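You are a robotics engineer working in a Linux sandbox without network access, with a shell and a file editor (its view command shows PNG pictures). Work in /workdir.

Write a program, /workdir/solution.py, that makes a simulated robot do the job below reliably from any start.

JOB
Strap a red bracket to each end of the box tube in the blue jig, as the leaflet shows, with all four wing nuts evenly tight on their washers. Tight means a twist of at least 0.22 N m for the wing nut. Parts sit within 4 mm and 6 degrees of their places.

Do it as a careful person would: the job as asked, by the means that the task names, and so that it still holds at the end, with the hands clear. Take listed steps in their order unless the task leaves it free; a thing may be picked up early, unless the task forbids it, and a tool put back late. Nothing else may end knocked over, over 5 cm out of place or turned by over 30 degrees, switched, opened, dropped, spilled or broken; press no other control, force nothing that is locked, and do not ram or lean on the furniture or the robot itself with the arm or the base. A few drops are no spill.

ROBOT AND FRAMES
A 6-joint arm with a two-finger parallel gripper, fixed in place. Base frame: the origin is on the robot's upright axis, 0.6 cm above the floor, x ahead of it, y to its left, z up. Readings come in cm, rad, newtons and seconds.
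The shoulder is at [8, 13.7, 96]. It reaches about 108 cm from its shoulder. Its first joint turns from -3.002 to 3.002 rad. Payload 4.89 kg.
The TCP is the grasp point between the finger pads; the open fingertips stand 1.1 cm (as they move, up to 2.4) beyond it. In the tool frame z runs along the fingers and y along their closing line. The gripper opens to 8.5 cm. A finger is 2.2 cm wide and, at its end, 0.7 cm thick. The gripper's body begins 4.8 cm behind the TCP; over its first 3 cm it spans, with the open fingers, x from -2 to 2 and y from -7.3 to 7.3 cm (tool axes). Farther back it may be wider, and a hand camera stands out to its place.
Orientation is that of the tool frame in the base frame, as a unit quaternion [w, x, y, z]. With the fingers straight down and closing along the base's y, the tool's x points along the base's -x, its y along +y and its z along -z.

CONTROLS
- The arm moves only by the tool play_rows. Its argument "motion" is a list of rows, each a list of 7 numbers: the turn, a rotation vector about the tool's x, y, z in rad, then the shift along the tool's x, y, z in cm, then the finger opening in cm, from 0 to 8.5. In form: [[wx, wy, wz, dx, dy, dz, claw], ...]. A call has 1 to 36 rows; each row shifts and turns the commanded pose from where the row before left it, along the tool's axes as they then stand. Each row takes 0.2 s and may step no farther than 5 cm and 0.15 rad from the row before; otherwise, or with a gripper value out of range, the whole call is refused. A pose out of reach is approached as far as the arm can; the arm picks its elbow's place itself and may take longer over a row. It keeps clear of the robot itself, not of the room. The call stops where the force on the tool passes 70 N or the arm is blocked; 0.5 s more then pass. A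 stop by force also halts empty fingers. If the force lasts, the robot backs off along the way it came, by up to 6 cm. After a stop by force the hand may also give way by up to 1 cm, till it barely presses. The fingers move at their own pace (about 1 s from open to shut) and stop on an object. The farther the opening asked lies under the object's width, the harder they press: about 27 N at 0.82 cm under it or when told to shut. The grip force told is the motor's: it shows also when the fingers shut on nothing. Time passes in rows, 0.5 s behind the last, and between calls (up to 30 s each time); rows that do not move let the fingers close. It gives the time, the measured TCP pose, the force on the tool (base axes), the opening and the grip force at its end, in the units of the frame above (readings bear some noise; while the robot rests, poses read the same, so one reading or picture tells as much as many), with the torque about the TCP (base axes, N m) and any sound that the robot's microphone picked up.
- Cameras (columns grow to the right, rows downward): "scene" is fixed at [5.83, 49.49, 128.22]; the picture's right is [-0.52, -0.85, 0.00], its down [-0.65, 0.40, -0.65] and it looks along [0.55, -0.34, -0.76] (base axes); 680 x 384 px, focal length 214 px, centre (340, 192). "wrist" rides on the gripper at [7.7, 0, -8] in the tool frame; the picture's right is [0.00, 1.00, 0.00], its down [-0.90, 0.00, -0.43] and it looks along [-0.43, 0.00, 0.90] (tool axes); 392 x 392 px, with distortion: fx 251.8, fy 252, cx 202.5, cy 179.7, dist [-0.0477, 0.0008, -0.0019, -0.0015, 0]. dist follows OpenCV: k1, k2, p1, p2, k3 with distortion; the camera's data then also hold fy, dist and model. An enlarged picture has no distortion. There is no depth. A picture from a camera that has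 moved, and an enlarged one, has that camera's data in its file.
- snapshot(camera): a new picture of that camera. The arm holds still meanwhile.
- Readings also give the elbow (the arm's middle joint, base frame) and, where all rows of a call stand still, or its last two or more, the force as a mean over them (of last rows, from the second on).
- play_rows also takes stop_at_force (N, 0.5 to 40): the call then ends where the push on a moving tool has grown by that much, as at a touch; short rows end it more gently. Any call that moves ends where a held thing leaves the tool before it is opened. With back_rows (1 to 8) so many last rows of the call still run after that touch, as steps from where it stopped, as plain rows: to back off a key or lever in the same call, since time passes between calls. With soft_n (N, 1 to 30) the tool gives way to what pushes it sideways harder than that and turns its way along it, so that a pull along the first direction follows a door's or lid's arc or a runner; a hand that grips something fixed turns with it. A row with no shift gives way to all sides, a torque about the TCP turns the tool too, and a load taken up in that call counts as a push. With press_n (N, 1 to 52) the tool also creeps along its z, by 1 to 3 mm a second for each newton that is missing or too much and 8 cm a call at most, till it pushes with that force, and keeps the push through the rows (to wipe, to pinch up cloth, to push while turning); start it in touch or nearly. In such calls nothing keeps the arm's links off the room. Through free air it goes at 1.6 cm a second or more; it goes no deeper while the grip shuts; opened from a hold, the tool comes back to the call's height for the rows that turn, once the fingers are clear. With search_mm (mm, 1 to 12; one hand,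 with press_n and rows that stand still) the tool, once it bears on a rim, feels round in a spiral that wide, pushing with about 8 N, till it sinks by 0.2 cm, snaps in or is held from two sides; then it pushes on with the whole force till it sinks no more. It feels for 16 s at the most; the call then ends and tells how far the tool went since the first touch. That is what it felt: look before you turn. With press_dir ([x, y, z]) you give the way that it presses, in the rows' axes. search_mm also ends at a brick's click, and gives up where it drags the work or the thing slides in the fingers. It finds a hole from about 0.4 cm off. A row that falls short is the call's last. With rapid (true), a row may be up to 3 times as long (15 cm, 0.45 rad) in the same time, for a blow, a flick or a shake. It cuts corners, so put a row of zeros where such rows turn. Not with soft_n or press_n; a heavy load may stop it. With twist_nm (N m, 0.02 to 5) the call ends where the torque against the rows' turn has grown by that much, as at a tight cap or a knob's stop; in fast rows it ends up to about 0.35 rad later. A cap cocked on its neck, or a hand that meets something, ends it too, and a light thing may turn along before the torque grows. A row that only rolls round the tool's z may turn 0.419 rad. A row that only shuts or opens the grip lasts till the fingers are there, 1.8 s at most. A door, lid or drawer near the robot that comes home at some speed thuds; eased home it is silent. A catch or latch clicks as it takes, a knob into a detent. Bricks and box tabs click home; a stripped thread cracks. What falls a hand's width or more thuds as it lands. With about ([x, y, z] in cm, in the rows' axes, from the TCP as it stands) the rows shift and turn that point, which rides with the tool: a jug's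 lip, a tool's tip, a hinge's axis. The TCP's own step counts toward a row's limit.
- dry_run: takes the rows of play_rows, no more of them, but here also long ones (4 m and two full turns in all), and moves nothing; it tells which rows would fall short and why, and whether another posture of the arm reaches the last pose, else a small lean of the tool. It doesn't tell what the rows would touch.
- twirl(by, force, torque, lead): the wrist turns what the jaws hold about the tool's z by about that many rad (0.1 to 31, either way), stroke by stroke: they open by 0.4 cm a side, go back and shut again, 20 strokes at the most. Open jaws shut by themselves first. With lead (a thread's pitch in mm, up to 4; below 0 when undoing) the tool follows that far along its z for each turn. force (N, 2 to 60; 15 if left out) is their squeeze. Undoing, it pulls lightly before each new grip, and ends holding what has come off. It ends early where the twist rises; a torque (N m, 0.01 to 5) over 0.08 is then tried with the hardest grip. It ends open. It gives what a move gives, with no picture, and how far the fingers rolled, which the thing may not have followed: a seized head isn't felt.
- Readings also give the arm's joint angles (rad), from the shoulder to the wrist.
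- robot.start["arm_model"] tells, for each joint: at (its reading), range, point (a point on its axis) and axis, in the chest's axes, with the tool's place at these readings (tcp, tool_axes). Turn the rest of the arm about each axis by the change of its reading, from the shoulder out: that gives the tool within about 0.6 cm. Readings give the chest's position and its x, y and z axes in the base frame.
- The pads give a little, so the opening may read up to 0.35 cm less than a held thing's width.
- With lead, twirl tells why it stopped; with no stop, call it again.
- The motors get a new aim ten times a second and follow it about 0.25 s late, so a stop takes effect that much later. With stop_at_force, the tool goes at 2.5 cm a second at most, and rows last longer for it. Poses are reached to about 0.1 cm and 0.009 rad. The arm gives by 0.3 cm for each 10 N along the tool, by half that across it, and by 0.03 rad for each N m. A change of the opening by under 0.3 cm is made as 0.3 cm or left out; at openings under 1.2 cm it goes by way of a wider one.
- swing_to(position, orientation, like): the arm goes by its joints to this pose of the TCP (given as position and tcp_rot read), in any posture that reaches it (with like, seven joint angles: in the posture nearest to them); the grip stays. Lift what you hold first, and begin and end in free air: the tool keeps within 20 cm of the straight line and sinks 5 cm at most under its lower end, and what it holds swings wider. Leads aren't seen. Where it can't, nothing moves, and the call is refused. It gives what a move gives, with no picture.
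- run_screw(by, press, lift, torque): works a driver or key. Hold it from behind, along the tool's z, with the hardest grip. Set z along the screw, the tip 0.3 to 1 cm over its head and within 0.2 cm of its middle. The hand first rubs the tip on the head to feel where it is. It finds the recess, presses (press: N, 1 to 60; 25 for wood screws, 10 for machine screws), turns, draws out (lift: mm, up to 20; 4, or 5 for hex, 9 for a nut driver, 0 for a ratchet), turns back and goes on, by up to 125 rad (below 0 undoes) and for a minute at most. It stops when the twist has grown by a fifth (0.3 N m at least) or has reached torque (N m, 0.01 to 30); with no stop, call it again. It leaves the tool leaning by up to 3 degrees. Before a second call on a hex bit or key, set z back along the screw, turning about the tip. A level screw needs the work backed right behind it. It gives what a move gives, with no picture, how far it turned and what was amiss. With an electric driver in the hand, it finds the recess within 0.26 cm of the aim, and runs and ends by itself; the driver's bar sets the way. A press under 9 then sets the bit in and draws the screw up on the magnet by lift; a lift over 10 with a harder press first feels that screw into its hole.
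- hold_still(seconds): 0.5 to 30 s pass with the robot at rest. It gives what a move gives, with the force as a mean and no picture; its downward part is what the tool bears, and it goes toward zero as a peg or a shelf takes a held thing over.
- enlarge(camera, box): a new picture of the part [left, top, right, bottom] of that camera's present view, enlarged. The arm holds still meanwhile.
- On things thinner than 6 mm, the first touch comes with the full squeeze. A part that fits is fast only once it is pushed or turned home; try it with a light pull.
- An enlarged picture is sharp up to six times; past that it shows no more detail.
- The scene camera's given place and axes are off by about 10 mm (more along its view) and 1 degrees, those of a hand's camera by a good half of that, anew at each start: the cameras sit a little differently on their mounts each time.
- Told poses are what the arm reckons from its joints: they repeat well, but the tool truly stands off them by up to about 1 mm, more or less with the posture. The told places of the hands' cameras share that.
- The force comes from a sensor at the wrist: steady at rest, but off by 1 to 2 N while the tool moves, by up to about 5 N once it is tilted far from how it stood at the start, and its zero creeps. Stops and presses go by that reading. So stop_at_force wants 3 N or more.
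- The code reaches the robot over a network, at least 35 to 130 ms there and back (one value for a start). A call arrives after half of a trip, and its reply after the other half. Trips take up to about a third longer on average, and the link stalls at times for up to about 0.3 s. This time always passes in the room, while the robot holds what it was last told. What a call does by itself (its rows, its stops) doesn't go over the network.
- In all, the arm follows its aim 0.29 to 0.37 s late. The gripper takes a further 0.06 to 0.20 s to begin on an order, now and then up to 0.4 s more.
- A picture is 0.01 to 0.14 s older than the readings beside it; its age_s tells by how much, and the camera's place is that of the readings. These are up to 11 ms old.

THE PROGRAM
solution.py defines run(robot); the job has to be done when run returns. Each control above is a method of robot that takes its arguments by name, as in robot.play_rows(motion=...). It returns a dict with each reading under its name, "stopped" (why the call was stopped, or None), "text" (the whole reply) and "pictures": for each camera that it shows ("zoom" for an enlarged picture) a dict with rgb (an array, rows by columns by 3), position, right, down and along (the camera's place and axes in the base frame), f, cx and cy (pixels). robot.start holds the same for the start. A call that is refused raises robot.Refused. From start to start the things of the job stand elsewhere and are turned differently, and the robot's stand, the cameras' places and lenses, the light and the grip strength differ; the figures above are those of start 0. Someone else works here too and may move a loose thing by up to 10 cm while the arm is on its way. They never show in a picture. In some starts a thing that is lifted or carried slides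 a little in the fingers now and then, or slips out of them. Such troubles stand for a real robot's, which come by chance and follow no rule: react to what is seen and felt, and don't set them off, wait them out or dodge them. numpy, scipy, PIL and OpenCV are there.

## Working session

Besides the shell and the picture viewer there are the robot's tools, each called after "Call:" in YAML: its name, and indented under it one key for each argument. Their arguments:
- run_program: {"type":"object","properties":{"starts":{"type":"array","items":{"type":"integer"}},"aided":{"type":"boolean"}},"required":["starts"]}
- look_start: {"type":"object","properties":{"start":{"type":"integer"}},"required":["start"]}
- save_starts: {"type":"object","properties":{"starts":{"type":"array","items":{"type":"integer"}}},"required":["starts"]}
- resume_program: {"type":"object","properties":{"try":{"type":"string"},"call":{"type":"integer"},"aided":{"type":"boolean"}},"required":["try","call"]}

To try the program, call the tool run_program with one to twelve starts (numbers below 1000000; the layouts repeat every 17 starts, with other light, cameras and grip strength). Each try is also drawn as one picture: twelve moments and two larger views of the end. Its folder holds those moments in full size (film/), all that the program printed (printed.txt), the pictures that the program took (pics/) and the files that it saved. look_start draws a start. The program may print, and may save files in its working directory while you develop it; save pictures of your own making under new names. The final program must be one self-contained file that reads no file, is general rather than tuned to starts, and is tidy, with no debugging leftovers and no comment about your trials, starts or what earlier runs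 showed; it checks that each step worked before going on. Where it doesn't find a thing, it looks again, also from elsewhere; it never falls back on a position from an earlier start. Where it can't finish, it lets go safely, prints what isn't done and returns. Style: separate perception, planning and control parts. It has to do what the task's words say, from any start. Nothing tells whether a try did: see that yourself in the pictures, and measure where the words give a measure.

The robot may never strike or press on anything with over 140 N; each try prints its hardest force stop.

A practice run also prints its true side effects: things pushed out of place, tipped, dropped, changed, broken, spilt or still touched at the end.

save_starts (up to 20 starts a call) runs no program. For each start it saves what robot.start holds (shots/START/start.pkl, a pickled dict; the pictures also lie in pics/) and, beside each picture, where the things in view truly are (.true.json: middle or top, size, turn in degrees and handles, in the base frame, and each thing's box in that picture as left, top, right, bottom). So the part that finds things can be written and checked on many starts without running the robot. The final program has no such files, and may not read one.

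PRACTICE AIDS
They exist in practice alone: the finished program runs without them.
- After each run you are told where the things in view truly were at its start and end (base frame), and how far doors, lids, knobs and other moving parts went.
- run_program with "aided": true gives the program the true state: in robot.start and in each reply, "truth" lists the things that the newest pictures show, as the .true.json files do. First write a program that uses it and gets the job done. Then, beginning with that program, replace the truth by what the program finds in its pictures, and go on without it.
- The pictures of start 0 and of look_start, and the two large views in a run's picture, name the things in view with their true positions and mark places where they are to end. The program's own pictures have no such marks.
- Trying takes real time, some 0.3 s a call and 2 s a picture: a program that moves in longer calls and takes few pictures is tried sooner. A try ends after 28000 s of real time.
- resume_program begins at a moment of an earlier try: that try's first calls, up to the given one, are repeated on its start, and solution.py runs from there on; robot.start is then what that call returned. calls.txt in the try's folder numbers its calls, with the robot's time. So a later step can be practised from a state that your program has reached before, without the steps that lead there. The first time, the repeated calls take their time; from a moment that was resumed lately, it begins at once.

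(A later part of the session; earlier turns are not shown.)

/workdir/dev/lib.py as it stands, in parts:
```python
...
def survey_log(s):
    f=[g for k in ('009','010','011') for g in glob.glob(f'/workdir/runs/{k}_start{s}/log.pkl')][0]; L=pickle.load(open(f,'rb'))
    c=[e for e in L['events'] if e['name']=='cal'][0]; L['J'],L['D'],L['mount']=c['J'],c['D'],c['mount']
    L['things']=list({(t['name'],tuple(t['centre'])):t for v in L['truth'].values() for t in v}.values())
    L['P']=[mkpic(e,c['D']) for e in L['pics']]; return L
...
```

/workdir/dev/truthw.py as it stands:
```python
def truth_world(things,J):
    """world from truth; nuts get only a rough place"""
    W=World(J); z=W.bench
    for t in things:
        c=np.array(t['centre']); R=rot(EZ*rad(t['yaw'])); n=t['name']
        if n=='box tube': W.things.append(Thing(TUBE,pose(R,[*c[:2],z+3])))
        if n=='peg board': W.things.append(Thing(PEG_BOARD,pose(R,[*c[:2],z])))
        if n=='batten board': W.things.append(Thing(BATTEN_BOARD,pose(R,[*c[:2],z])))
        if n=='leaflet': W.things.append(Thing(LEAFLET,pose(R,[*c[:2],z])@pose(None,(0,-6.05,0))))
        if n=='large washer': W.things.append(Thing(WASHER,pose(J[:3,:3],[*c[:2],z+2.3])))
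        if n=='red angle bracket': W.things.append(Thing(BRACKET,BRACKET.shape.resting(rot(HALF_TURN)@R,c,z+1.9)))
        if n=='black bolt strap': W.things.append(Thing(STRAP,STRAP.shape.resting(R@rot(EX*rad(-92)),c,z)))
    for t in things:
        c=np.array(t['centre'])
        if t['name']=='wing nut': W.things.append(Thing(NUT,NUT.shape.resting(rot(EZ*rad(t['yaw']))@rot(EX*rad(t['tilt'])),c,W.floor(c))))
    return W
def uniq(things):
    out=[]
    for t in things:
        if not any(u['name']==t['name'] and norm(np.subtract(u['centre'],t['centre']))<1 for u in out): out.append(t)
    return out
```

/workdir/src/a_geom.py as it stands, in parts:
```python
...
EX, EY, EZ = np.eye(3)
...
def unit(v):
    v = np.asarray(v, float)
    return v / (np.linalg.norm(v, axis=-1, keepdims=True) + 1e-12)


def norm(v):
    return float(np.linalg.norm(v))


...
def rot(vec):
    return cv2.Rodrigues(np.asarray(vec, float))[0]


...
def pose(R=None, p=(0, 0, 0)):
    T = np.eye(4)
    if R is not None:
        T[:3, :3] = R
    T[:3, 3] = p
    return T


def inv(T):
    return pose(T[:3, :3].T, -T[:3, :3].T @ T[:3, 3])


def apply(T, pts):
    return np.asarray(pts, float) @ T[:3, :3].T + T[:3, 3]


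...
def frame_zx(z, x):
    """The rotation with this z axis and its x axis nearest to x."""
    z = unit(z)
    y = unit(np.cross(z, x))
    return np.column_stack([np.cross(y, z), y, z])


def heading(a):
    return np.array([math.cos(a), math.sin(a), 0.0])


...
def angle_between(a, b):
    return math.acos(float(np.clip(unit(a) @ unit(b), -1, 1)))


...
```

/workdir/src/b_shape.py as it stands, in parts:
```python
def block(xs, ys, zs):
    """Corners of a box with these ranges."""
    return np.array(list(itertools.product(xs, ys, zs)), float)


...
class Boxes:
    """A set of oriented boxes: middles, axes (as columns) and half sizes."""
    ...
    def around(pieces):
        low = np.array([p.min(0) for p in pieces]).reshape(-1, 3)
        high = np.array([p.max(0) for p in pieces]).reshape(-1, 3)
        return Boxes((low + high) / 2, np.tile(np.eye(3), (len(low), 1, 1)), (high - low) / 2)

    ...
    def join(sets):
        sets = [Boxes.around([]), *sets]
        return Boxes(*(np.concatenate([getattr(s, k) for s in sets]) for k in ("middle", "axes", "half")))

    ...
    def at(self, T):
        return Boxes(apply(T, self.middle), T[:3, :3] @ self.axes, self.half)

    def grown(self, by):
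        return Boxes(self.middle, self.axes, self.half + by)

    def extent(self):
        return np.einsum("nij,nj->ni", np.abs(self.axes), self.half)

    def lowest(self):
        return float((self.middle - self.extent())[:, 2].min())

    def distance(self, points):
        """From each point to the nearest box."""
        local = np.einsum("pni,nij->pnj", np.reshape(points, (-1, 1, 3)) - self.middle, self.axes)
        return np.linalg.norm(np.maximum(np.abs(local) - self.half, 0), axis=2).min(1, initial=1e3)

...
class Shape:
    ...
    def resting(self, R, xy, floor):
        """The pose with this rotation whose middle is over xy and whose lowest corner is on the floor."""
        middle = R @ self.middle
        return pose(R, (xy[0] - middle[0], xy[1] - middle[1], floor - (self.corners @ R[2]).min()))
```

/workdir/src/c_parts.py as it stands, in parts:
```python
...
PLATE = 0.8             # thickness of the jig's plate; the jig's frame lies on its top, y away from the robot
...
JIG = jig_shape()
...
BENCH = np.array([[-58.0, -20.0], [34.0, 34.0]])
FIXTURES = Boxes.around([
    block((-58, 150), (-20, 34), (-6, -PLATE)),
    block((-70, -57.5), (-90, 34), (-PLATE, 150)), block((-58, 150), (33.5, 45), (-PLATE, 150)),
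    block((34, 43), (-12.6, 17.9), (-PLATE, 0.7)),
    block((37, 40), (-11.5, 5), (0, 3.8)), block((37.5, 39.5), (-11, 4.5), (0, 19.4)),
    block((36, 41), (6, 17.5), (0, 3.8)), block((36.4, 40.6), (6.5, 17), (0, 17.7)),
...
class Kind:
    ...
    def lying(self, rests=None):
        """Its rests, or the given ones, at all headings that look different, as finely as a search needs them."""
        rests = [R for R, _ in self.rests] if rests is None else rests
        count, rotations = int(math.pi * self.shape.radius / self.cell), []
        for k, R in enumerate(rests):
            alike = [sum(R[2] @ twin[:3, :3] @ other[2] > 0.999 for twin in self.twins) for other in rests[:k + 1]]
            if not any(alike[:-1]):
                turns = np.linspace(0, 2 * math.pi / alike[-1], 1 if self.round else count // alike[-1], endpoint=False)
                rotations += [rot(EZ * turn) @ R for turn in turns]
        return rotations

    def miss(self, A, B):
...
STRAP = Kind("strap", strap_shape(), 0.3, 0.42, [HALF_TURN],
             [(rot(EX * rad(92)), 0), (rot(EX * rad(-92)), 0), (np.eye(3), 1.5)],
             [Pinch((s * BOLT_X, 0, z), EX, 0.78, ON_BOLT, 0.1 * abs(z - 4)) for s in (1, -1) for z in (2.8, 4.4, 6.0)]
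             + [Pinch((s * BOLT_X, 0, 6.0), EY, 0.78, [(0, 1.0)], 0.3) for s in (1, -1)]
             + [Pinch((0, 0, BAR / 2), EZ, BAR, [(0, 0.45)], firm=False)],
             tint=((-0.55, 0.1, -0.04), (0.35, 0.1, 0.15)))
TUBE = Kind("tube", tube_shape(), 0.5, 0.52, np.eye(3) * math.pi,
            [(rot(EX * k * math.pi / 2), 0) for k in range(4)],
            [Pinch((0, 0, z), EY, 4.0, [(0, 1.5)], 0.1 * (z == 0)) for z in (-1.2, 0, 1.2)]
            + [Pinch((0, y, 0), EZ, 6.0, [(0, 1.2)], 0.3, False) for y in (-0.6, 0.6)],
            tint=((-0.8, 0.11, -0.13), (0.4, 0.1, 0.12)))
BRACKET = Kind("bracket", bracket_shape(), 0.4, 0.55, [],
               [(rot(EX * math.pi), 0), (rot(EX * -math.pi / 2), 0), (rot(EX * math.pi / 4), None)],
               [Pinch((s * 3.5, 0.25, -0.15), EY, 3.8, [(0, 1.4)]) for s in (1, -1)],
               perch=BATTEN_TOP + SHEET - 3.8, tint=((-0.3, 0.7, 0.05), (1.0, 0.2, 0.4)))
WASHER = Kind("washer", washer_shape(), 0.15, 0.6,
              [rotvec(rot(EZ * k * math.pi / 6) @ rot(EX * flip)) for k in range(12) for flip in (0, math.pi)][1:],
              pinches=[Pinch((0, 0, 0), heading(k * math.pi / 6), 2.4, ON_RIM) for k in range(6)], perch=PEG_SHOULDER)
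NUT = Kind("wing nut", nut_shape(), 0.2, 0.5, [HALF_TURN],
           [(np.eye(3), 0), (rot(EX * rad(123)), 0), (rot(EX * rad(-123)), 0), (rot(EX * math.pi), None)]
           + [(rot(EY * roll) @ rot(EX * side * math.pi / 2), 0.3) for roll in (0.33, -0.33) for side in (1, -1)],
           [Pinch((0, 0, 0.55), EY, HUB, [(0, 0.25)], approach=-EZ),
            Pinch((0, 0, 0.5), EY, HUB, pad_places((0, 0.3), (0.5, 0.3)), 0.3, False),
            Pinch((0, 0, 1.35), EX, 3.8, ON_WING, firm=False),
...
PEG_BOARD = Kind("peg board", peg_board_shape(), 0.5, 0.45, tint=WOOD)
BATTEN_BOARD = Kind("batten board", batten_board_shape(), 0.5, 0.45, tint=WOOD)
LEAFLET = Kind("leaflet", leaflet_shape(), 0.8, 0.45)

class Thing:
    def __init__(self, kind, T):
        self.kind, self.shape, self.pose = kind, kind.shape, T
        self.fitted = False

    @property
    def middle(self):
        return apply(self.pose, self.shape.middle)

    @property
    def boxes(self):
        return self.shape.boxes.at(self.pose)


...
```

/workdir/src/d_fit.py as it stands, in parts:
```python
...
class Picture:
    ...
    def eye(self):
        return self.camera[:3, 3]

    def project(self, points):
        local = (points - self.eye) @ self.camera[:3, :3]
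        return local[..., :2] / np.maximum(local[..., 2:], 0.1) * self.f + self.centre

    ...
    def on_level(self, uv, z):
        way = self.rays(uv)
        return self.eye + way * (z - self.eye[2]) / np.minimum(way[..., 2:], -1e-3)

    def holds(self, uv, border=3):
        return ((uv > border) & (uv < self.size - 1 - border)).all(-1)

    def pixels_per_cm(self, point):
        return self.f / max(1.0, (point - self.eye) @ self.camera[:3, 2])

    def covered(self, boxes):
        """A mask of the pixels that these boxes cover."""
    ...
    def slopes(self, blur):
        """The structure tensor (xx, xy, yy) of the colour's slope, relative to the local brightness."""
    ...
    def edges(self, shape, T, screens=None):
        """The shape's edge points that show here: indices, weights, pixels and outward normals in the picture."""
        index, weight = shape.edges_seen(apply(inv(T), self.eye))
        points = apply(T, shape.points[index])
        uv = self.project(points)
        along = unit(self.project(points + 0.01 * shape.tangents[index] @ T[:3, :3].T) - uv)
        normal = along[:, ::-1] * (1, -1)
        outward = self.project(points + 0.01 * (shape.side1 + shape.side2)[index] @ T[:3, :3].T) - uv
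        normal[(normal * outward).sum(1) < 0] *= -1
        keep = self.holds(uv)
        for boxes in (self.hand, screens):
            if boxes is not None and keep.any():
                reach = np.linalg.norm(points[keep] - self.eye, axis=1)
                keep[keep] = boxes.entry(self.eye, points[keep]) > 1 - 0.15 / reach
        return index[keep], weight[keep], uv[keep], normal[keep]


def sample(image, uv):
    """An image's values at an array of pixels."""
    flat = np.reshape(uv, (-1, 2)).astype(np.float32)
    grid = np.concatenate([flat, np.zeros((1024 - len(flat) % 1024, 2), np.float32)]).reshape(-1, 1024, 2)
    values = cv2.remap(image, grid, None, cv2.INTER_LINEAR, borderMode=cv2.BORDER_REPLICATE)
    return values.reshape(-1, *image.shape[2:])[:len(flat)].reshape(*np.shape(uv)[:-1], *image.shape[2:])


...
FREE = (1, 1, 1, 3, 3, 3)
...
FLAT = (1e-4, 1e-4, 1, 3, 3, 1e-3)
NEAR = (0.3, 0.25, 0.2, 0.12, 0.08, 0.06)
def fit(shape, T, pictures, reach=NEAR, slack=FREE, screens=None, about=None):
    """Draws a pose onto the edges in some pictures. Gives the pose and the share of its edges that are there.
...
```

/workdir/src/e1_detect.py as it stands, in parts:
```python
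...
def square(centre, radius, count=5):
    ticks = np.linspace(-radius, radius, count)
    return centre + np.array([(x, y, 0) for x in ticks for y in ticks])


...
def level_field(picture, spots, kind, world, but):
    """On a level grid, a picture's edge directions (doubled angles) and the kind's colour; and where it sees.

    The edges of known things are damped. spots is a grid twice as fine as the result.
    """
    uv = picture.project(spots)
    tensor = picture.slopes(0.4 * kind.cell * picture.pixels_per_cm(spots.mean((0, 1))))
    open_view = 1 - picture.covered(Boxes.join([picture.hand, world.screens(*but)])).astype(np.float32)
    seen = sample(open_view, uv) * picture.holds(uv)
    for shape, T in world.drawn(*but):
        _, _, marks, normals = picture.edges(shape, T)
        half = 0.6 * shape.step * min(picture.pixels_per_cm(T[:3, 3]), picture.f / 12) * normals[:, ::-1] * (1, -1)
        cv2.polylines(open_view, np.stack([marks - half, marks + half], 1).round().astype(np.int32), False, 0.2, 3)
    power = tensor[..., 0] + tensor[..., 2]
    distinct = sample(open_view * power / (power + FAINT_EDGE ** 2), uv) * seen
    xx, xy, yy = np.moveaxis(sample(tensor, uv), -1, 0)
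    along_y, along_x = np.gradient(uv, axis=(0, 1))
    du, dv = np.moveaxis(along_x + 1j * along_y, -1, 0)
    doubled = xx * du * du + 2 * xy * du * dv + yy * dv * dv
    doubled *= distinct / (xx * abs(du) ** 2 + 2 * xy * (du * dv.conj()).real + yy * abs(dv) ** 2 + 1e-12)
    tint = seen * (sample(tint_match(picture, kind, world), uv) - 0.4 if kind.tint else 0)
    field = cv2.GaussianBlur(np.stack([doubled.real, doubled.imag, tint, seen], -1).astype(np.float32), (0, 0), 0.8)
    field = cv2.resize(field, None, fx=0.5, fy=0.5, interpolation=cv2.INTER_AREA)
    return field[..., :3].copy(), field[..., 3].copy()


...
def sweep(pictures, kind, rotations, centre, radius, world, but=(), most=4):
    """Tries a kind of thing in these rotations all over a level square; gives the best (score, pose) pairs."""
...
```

View /workdir/v/a.png

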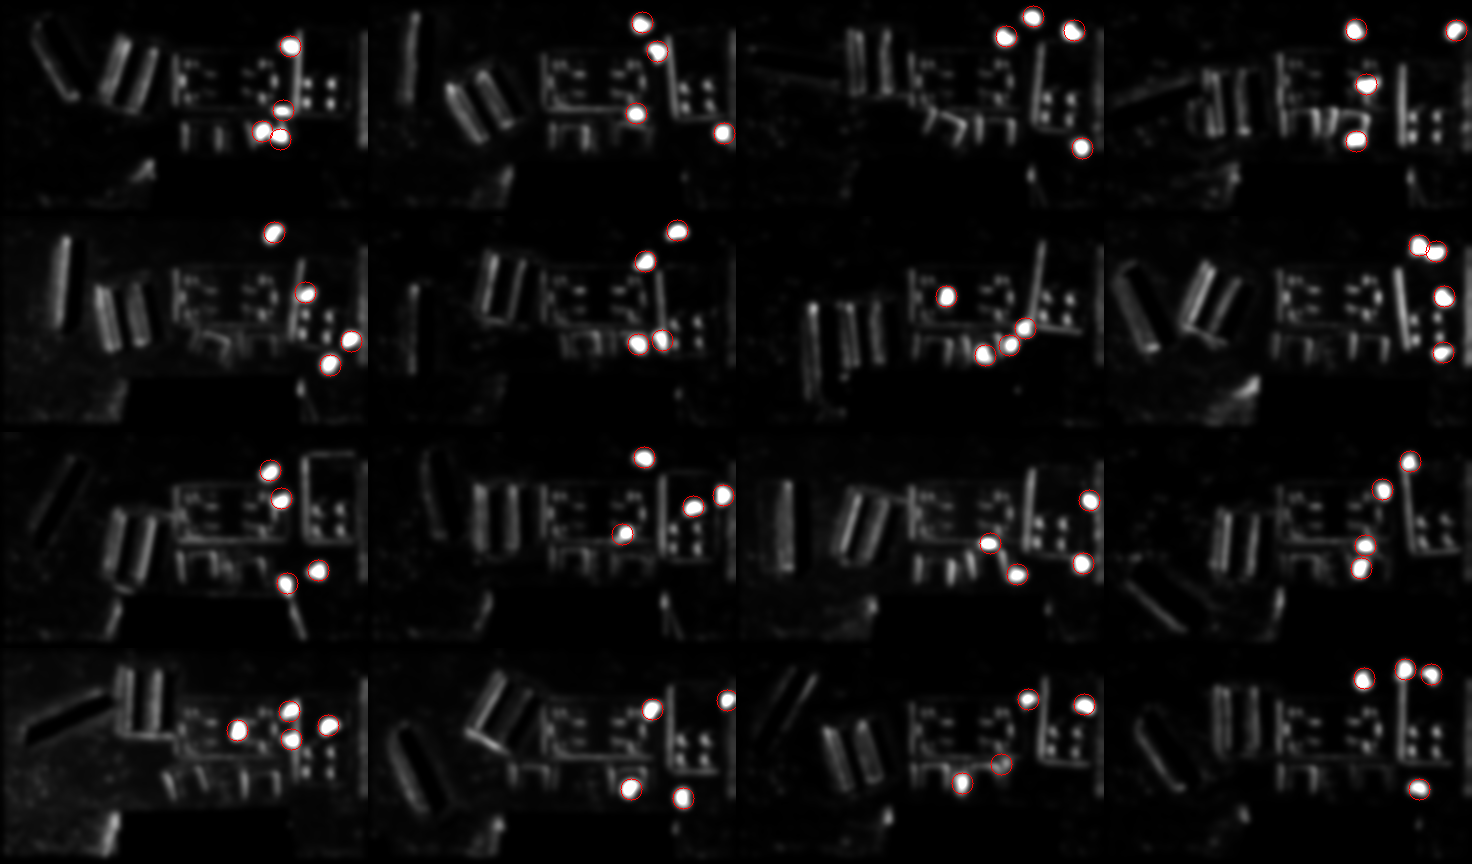

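```bash
cd /workdir && python - <<'E'
p='src/c_parts.py'; s=open(p).read()
s=s.replace('''                turns = np.linspace(0, 2 * math.pi / alike[-1], 1 if self.round else count // alike[-1], endpoint=False)
                rotations += [rot(EZ * turn) @ R for turn in turns]
        return rotations
''','''                turns = np.linspace(0, 2 * math.pi / alike[-1], max(1, count // alike[-1]), endpoint=False)
                rotations += [rot(EZ * turn) @ R for turn in turns]
        return rotations

    def tumbled(self):
        """Rotations with any side up, for a thing that leans on something."""
        ups = [heading(2.4 * k) * math.sqrt(1 - z * z) + z * EZ for k, z in enumerate(np.linspace(-0.99, 0.99, 110))]
        turns = np.array(self.twins)[:, :3, :3]
        return self.lying([frame_zx(up, EX).T for up in ups if np.argmax(turns @ up @ (0.3, 0.5, 0.8)) == 0])
''')
a=s.index('class Thing:')
s=s[:a]+'''STOCK = {BRACKET: 2, TUBE: 1, PEG_BOARD: 1, BATTEN_BOARD: 1, STRAP: 2, WASHER: 4, NUT: 4}


class Thing:
    def __init__(self, kind, T):
        self.kind, self.shape, self.pose = kind, kind.shape, T
        self.fitted = False     # whether it has its place in the assembly
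        self.misses = []        # the tool poses of grasps that came to nothing

    @property
    def middle(self):
        return apply(self.pose, self.shape.middle)

    @property
    def boxes(self):
        return self.shape.boxes.at(self.pose)


class World:
    """What is known of the workplace."""

    # Until the bench has been surveyed, parts may lie anywhere on it and the leaflet anywhere along its back.
    UNSURVEYED = Boxes.around([block((-58, 34), (-20, 34), (-PLATE, 6)), block((-40, 34), (17, 34), (0, 14)),
                               block((-40, 34), (23, 34), (0, 31))])

    def __init__(self, jig):
        self.jig, self.things, self.surveyed = jig, [], False

    @property
    def bench(self):
        return self.jig[2, 3] - PLATE

    def all(self, kind):
        return [thing for thing in self.things if thing.kind is kind]

    def missing(self):
        return [kind for kind, count in STOCK.items() if len(self.all(kind)) < count]

    def obstacles(self, *but):
        """All solid things as boxes; the bench comes first."""
        return Boxes.join([FIXTURES.at(self.jig), JIG.boxes.at(self.jig)]
                          + [thing.boxes for thing in self.things if thing not in but])

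    def drawn(self, *but):
        """The shapes whose edges are expected in pictures, with their poses."""
        return [(JIG, self.jig)] + [(thing.shape, thing.pose) for thing in self.things if thing not in but]

    def on_bench(self, points, border=0.0):
        local = apply(inv(self.jig), points)[..., :2]
        return ((local > BENCH[0] + border) & (local < BENCH[1] - border)).all(-1)

    def supports(self, point, *but):
        """Which of the obstacles are level, broad enough to bear a thing, and under a point."""
        boxes = self.obstacles(*but)
        upright = np.abs(boxes.axes[:, 2]) > 0.995
        local = np.einsum("ni,nij->nj", point - boxes.middle, boxes.axes)
        return upright.any(1) & (upright | ((boxes.half > 1.8) & (np.abs(local) < boxes.half))).all(1) & (boxes.tops() < point[2])

    def floor(self, point, *but):
        """The height of the bench, plate, board or part under a point."""
        return float(self.obstacles(*but).tops()[self.supports(point, *but)].max(initial=self.bench))

    def has_room(self, kind, T, *but):
        """Whether such a thing could be there without going through another."""
        inner = apply(T, [piece.mean(0) for piece in kind.shape.pieces])
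        twin = any(norm(thing.middle - apply(T, kind.shape.middle)) < 1 for thing in self.all(kind) if thing not in but)
        sunk = self.obstacles(*but).grown(-0.15).distance(np.vstack([apply(T, kind.shape.points[::5]), *[inner] * 8])) == 0
        return not twin and sunk.mean() < 0.15


'''
open(p,'w').write(s)
p='src/b_shape.py'; s=open(p).read()
s=s.replace('''    def lowest(self):''','''    def tops(self):
        return (self.middle + self.extent())[:, 2]

    def lowest(self):''')
open(p,'w').write(s)

p='src/d_fit.py'; s=open(p).read()
s=s.replace('''        return index[keep], weight[keep], uv[keep], normal[keep]
''','''        return index[keep], weight[keep], uv[keep], normal[keep]

    def trace(self, canvas, drawn, value, width):
        """Draws the edges of some (shape, pose) pairs on an image of this picture's size."""
        for shape, T in drawn:
            _, _, marks, normals = self.edges(shape, T)
            half = 0.7 * shape.step * min(self.pixels_per_cm(T[:3, 3]), self.f / 12) * normals[:, ::-1] * (1, -1)
            cv2.polylines(canvas, np.stack([marks - half, marks + half], 1).round().astype(np.int32), False, value, width)
''')
open(p,'w').write(s)

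p='src/e1_detect.py'; s=open(p).read()
a=s.index("    open_view = 1 -"); b=s.index("    power = tensor")
s=s[:a]+'''    solid = world.obstacles(*but)
    open_view = 1 - picture.covered(Boxes.join([picture.hand, solid[solid.tops() > spots[0, 0, 2] + 1]])).astype(np.float32)
    seen = sample(open_view, uv) * picture.holds(uv)
    picture.trace(open_view, world.drawn(*but), 0.2, 3)
'''+s[b:]
open(p,'w').write(s)
E
cat > src/e3_search.py <<'E'
def best_views(pictures, points, screens, count, least):
    """The pictures that show these points best, from different sides; each shows at least that share of them."""
    merits, centre = [], points.mean(0)
    for picture in pictures:
        inside = points[picture.holds(picture.project(points))]
        shown = np.sum(Boxes.join([picture.hand, screens]).entry(picture.eye, inside) > 0.99) / len(points)
        steep = unit(picture.eye - centre)[2]
        merits.append((shown >= least) * (shown * steep) ** 2 * min(picture.pixels_per_cm(centre), 16) ** 0.5)
    merits, chosen = np.array(merits), []
    while len(chosen) < count and merits.max(initial=0) > 0:
        best = merits.argmax()
        chosen.append(pictures[best])
        merits *= [0.5 if angle_between(p.eye - centre, chosen[-1].eye - centre) < 0.25 else 1 for p in pictures]
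        merits[best] = 0
    return chosen


def guess(kind, pictures, rotations, centre, radius, world, but=(), most=4):
    """Rough (score, pose) pairs for such a thing lying, or kept on its board, in a square round a point."""
    over = np.append(centre[:2], world.bench + (8 if kind.shape.radius < 3 else 2))
    floors = {round(world.floor(point, *but), 1) for point in square(over, radius, 7)}
    levels = [(floor, rotations) for floor in (floors if kind.pinches else [world.bench])]
    if kind.perch:
        levels.append((world.bench + kind.perch, kind.lying([np.eye(3)])))
    found = [entry for floor, turns in levels
             for entry in sweep(pictures, kind, turns, np.append(centre[:2], floor), radius, world, but, most)]
    return sorted(found, key=lambda entry: -entry[0])


def best_fit(kind, poses, pictures, world, but=()):
    """The best (pose, score) that fitting gives from some rough poses."""
    screens = world.obstacles(*but)[1:]
    fits = [fit(kind.shape, T, pictures, (2 * kind.cell, *NEAR), FREE, screens) for T in poses]
    return max((found for found in fits if world.has_room(kind, found[0], *but)), key=lambda found: found[1], default=(None, 0.0))


def recognise(thing, pictures, world):
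    """The best (pose, score) for a thing in some close pictures of the place where it is thought to be."""
    kind = thing.kind
    turns = np.arange(6 if kind is NUT else 1) * math.pi / 6
    best = best_fit(kind, [thing.pose @ pose(rot(EZ * turn)) for turn in turns], pictures, world, [thing])
    for rotations in (kind.lying, kind.tumbled):
        if best[1] < kind.sure + 0.12 * (kind is NUT):
            guesses = guess(kind, pictures, rotations(), thing.middle, 1.5, world, [thing], 10)
            best = max(best, best_fit(kind, [T for _, T in guesses[:12]], pictures, world, [thing]), key=lambda found: found[1])
            DEV("recognise", kind.name, rotations.__name__, best[1])  # DEV
    return best


def scan(kind, pictures, world, tile=9.0):
    """Where on the bench the pictures show such a thing that is not yet known, as (merit, score, pose)."""
    screens, guesses, found = world.obstacles()[1:], [], []
    for centre in square(world.jig[:3, 3], 8 * tile, 9):
        points = square(centre + 0.5 * EZ, tile)
        points = points[world.on_bench(points, 1.0)]
        views = best_views(pictures, points, screens, 3, 0.15) if len(points) else []
        guesses += guess(kind, views, kind.lying(), centre, tile, world) if views else []
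    for rough, T in sorted(guesses, key=lambda entry: -entry[0]):
        if len(found) < 14 and world.on_bench(apply(T, kind.shape.middle), 1.0) and world.has_room(kind, T):
            views = best_views(pictures, apply(T, kind.shape.points[::9]), screens, 4, 0.35)
            T, score = best_fit(kind, [T], views, world)
            found.append((score + 0.7 * rough, score, T))
    return [entry for entry in found if entry[1] > 0]


def find_clutter(pictures, world, cell=0.25):
    """Spots on the bench with edges that no known thing explains, as (strength, place)."""
    X, Y = np.meshgrid(*(np.arange(low, high, cell) for low, high in BENCH.T))
    spots = apply(world.jig, np.stack([X, Y, np.full_like(X, 0.5)], -1))
    total, views = np.zeros((2, *X.shape))
    solid = world.obstacles()[1:]
    raised = solid[(solid.half[:, 2] > 0.65) | (solid.half[:, :2].min(1) < 4)]
    for picture in pictures:
        scale = picture.pixels_per_cm(picture.on_level(picture.size / 2, world.bench))
        bare = 1 - picture.covered(Boxes.join([picture.hand, raised]).grown(0.15)).astype(np.float32)
        picture.trace(bare, world.drawn(), 0, int(3 + 0.35 * scale))
        power = picture.slopes(0.06 * scale)[..., ::2].sum(2) ** 2
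        uv = picture.project(spots)
        weight = picture.holds(uv) * unit(picture.eye - spots)[..., 2] ** 4 * min(scale, 14)
        total += weight * world.on_bench(picture.on_level(uv, world.bench), 0.7) * sample(bare * power / (power + 0.07 ** 4), uv)
        views += weight * (0.4 + 0.6 * sample(bare, uv))
    strength = cv2.GaussianBlur(total, (0, 0), 0.8 / cell) / (cv2.GaussianBlur(views, (0, 0), 0.8 / cell) + 1)
    peaks = (strength == cv2.dilate(strength, np.ones((13, 13)))) & (strength > 0.1)
    return list(zip(strength[peaks], spots[peaks]))


def find_leaflet(pictures, world):
    """The best (pose, score) for the leaflet standing at the bench's back."""
    fits = []
    for x in range(-20, 16, 5):
        T = world.jig @ pose(None, (x, BENCH[1, 1] - 13, -PLATE))
        views = best_views(pictures, apply(T, LEAFLET.shape.points[::9]), Boxes.around([]), 3, 0.2)
        fits.append(fit(LEAFLET.shape, T, views, (3, 3, 2, 1.5, 1, 0.6, 0.3, 0.2), FLAT))
    return max(fits, key=lambda found: found[1])


def take_stock(pictures, world, strictness, blanks):
    """Adds the missing things that the pictures show to the world.

    strictness runs up to 1. blanks are (kind, place) pairs where a closer look has found nothing.
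    """
    for kind in world.missing():
        found = []
        if kind is NUT:
            found = [(strength + 1, strength / 0.33 * kind.sure, kind.shape.resting(np.eye(3), place, world.floor(place)))
                     for strength, place in find_clutter(pictures, world)]
        if kind is not NUT or strictness < 0.5:
            found += scan(kind, pictures, world)

        def merit(entry):
            return entry[0] - 0.15 * sum(k is kind and norm(apply(entry[2], kind.shape.middle) - at) < 2 for k, at in blanks)

        for _, score, T in sorted(found, key=merit, reverse=True):
            if kind in world.missing() and score > strictness * kind.sure and (kind is NUT or world.has_room(kind, T)):
                world.things.append(Thing(kind, T))
                DEV("stock", kind.name, score, apply(inv(world.jig), world.things[-1].middle).round(1))  # DEV


E
cat > dev/t_scan.py <<'E'
exec(open('/workdir/dev/lib.py').read())
cv2.setNumThreads(1)
for s in map(int,sys.argv[1:]):
    L=survey_log(s); J=L['J']; TW=truth_world(uniq(L['things']),J); P=L['P'][1:10]+L['P'][10:35:3]; W=World(J); t=time.time(); SC=[]
    def DEV(*a): SC.append(a[2])
    T,sc=find_leaflet(P,W); W.things.append(Thing(LEAFLET,T)); SC.append(sc)
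    take_stock(P,W,.55,[])
    print(s,f'{time.time()-t:.0f}s',[k.name for k in W.missing()],' '.join(f"{th.kind.name[:2]}{sc:.2f}"+(f'({d:.1f})' if d>(1.3 if th.kind is NUT else .5) else '') for th,sc in zip(W.things,SC) for d in [min(norm(th.middle-u.middle) for u in TW.all(th.kind))]),flush=True)
E
sed -i 's/W.floor(c))/W.floor(c+.2*EZ))/' dev/truthw.py
export OMP_NUM_THREADS=1; (python dev/t_scan.py 0 2 4 6 8 10 12 14 16 > /tmp/a.txt & python dev/t_scan.py 1 3 5 7 9 11 13 15 > /tmp/b.txt; wait); cat /tmp/a.txt /tmp/b.txt
```

```text
Still running in the background as job /tmp/bash_jobs.1000/b4fe793231c9 (pid 3738).
```

```bash
cd /workdir; ls src dev; wc -l src/*.py; cat /tmp/bash_jobs.1000/b4fe793231c9/rc; cat /tmp/a.txt /tmp/b.txt; ps aux | grep python | head
```

```text
dev:
devhooks.py
lib.py
log3.pkl
m_cal.py
m_jig.py
m_parts.py
mkstate.py
mont.py
resume.py
show.py
showlog.py
state.py
t_plan.py
t_scan.py
t_scene.py
tile.py
truthw.py
x1.py
x2.py
x3.py
x4.py
x5.py
x6.py
x7.py
x8.py
xbase.py

src:
a_geom.py
b_shape.py
c_parts.py
d_fit.py
e1_detect.py
e2_jig.py
e3_search.py
f_kin.py
g1_route.py
g2_grasp.py
h_arm.py
i1_scout.py
i2_handle.py
   96 src/a_geom.py
  157 src/b_shape.py
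  268 src/c_parts.py
  179 src/d_fit.py
   99 src/e1_detect.py
   61 src/e2_jig.py
  118 src/e3_search.py
  108 src/f_kin.py
   73 src/g1_route.py
  145 src/g2_grasp.py
  124 src/h_arm.py
   90 src/i1_scout.py
   93 src/i2_handle.py
 1611 total
0 66s [] le0.95(1.6) br0.67 br0.56 tu0.70 pe0.69 ba0.69 st0.55 st0.48 wa0.74 wa0.72 wa0.72 wa0.63 wi0.86 wi0.78 wi0.69 wi0.68
2 74s [] le0.62(0.8) br0.84 br0.81 tu0.84 pe0.87 ba0.81 st0.61 st0.57 wa0.86 wa0.85 wa0.82 wa0.79 wi0.94 wi0.84 wi0.83 wi0.81
4 67s [] le0.97(4.2) br0.65 br0.63 tu0.78 pe0.76 ba0.69 st0.55 st0.45 wa0.75 wa0.74 wa0.75 wa0.68 wi0.87 wi0.85 wi0.69 wi0.55
6 73s [] le0.56(0.5) br0.82 br0.84 tu0.77 pe0.90 ba0.71 st0.63 st0.61 wa0.91 wa0.89 wa0.89 wa0.88 wi0.98 wi0.72 wi0.71 wi0.68
8 66s ['washer'] le0.55(0.9) br0.73 br0.75 tu0.69 pe0.76 ba0.62 st0.54 st0.47 wa0.39(17.0) wa0.34(11.8) wi0.83 wi0.80 wi0.74 wi0.59(11.5)
10 78s ['washer'] le0.60(0.6) br0.80 br0.73 tu0.70 pe0.80 ba0.65 st0.56 st0.57 wa0.41(1.3) wa0.34(7.9) wi0.95 wi0.87 wi0.72 wi0.55(9.5)
12 67s [] le0.56(0.6) br0.82 br0.66 tu0.75 pe0.80 ba0.72 st0.62 st0.62 wa0.85 wa0.83 wa0.82 wa0.80 wi0.98 wi0.94 wi0.85 wi0.83
14 67s ['washer'] le0.64 br0.83 br0.79 tu0.70 pe0.90 ba0.73 st0.58 st0.50 wi0.97 wi0.70 wi0.70 wi0.55(7.3)
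1 79s [] le0.63(0.5) br0.76 br0.77 tu0.80 pe0.81 ba0.67 st0.55 st0.55 wa0.85 wa0.84 wa0.81 wa0.80 wi0.90 wi0.85 wi0.85 wi0.79
3 80s [] le0.61 br0.82 br0.82 tu0.81 pe0.86 ba0.62 st0.64 st0.60 wa0.84 wa0.82 wa0.81 wa0.78 wi0.93 wi0.93 wi0.92 wi0.86
5 67s [] le0.66 br0.84 br0.80 tu0.55(2.9) pe0.78 ba0.45(2.0) st0.54 st0.47 wa0.87 wa0.87 wa0.83 wa0.83 wi0.94 wi0.81 wi0.75 wi0.69
7 84s [] le0.61 br0.84 br0.83 tu0.80 pe0.76 ba0.75 st0.67 st0.65 wa0.89 wa0.89 wa0.86 wa0.85 wi0.99 wi0.98 wi0.81 wi0.75
9 72s [] le0.60(0.6) br0.80 br0.75 tu0.75 pe0.80 ba0.71 st0.54 st0.50 wa0.88 wa0.87 wa0.85 wa0.83 wi0.97 wi0.88 wi0.86 wi0.79
11 60s [] le0.57 br0.78 br0.79 tu0.76 pe0.79 ba0.73 st0.54 st0.53 wa0.78 wa0.74 wa0.72 wa0.73 wi0.81 wi0.78 wi0.76 wi0.70
13 75s [] le0.64 br0.85 br0.80 tu0.76 pe0.86 ba0.75 st0.57 st0.57 wa0.90 wa0.89 wa0.85 wa0.85 wi0.93 wi0.87 wi0.85 wi0.80
15 70s [] le0.64 br0.85 br0.83 tu0.73 pe0.86 ba0.78 st0.55 st0.56 wa0.90 wa0.89 wa0.87 wa0.86 wi0.82 wi0.80 wi0.73 wi0.71
agent     3771  0.0  0.0   4320  2648 ?        S    04:26   0:00 grep pythoncat: /tmp/bash_jobs.1000/b4fe793231c9/rc: No such file or directory
```

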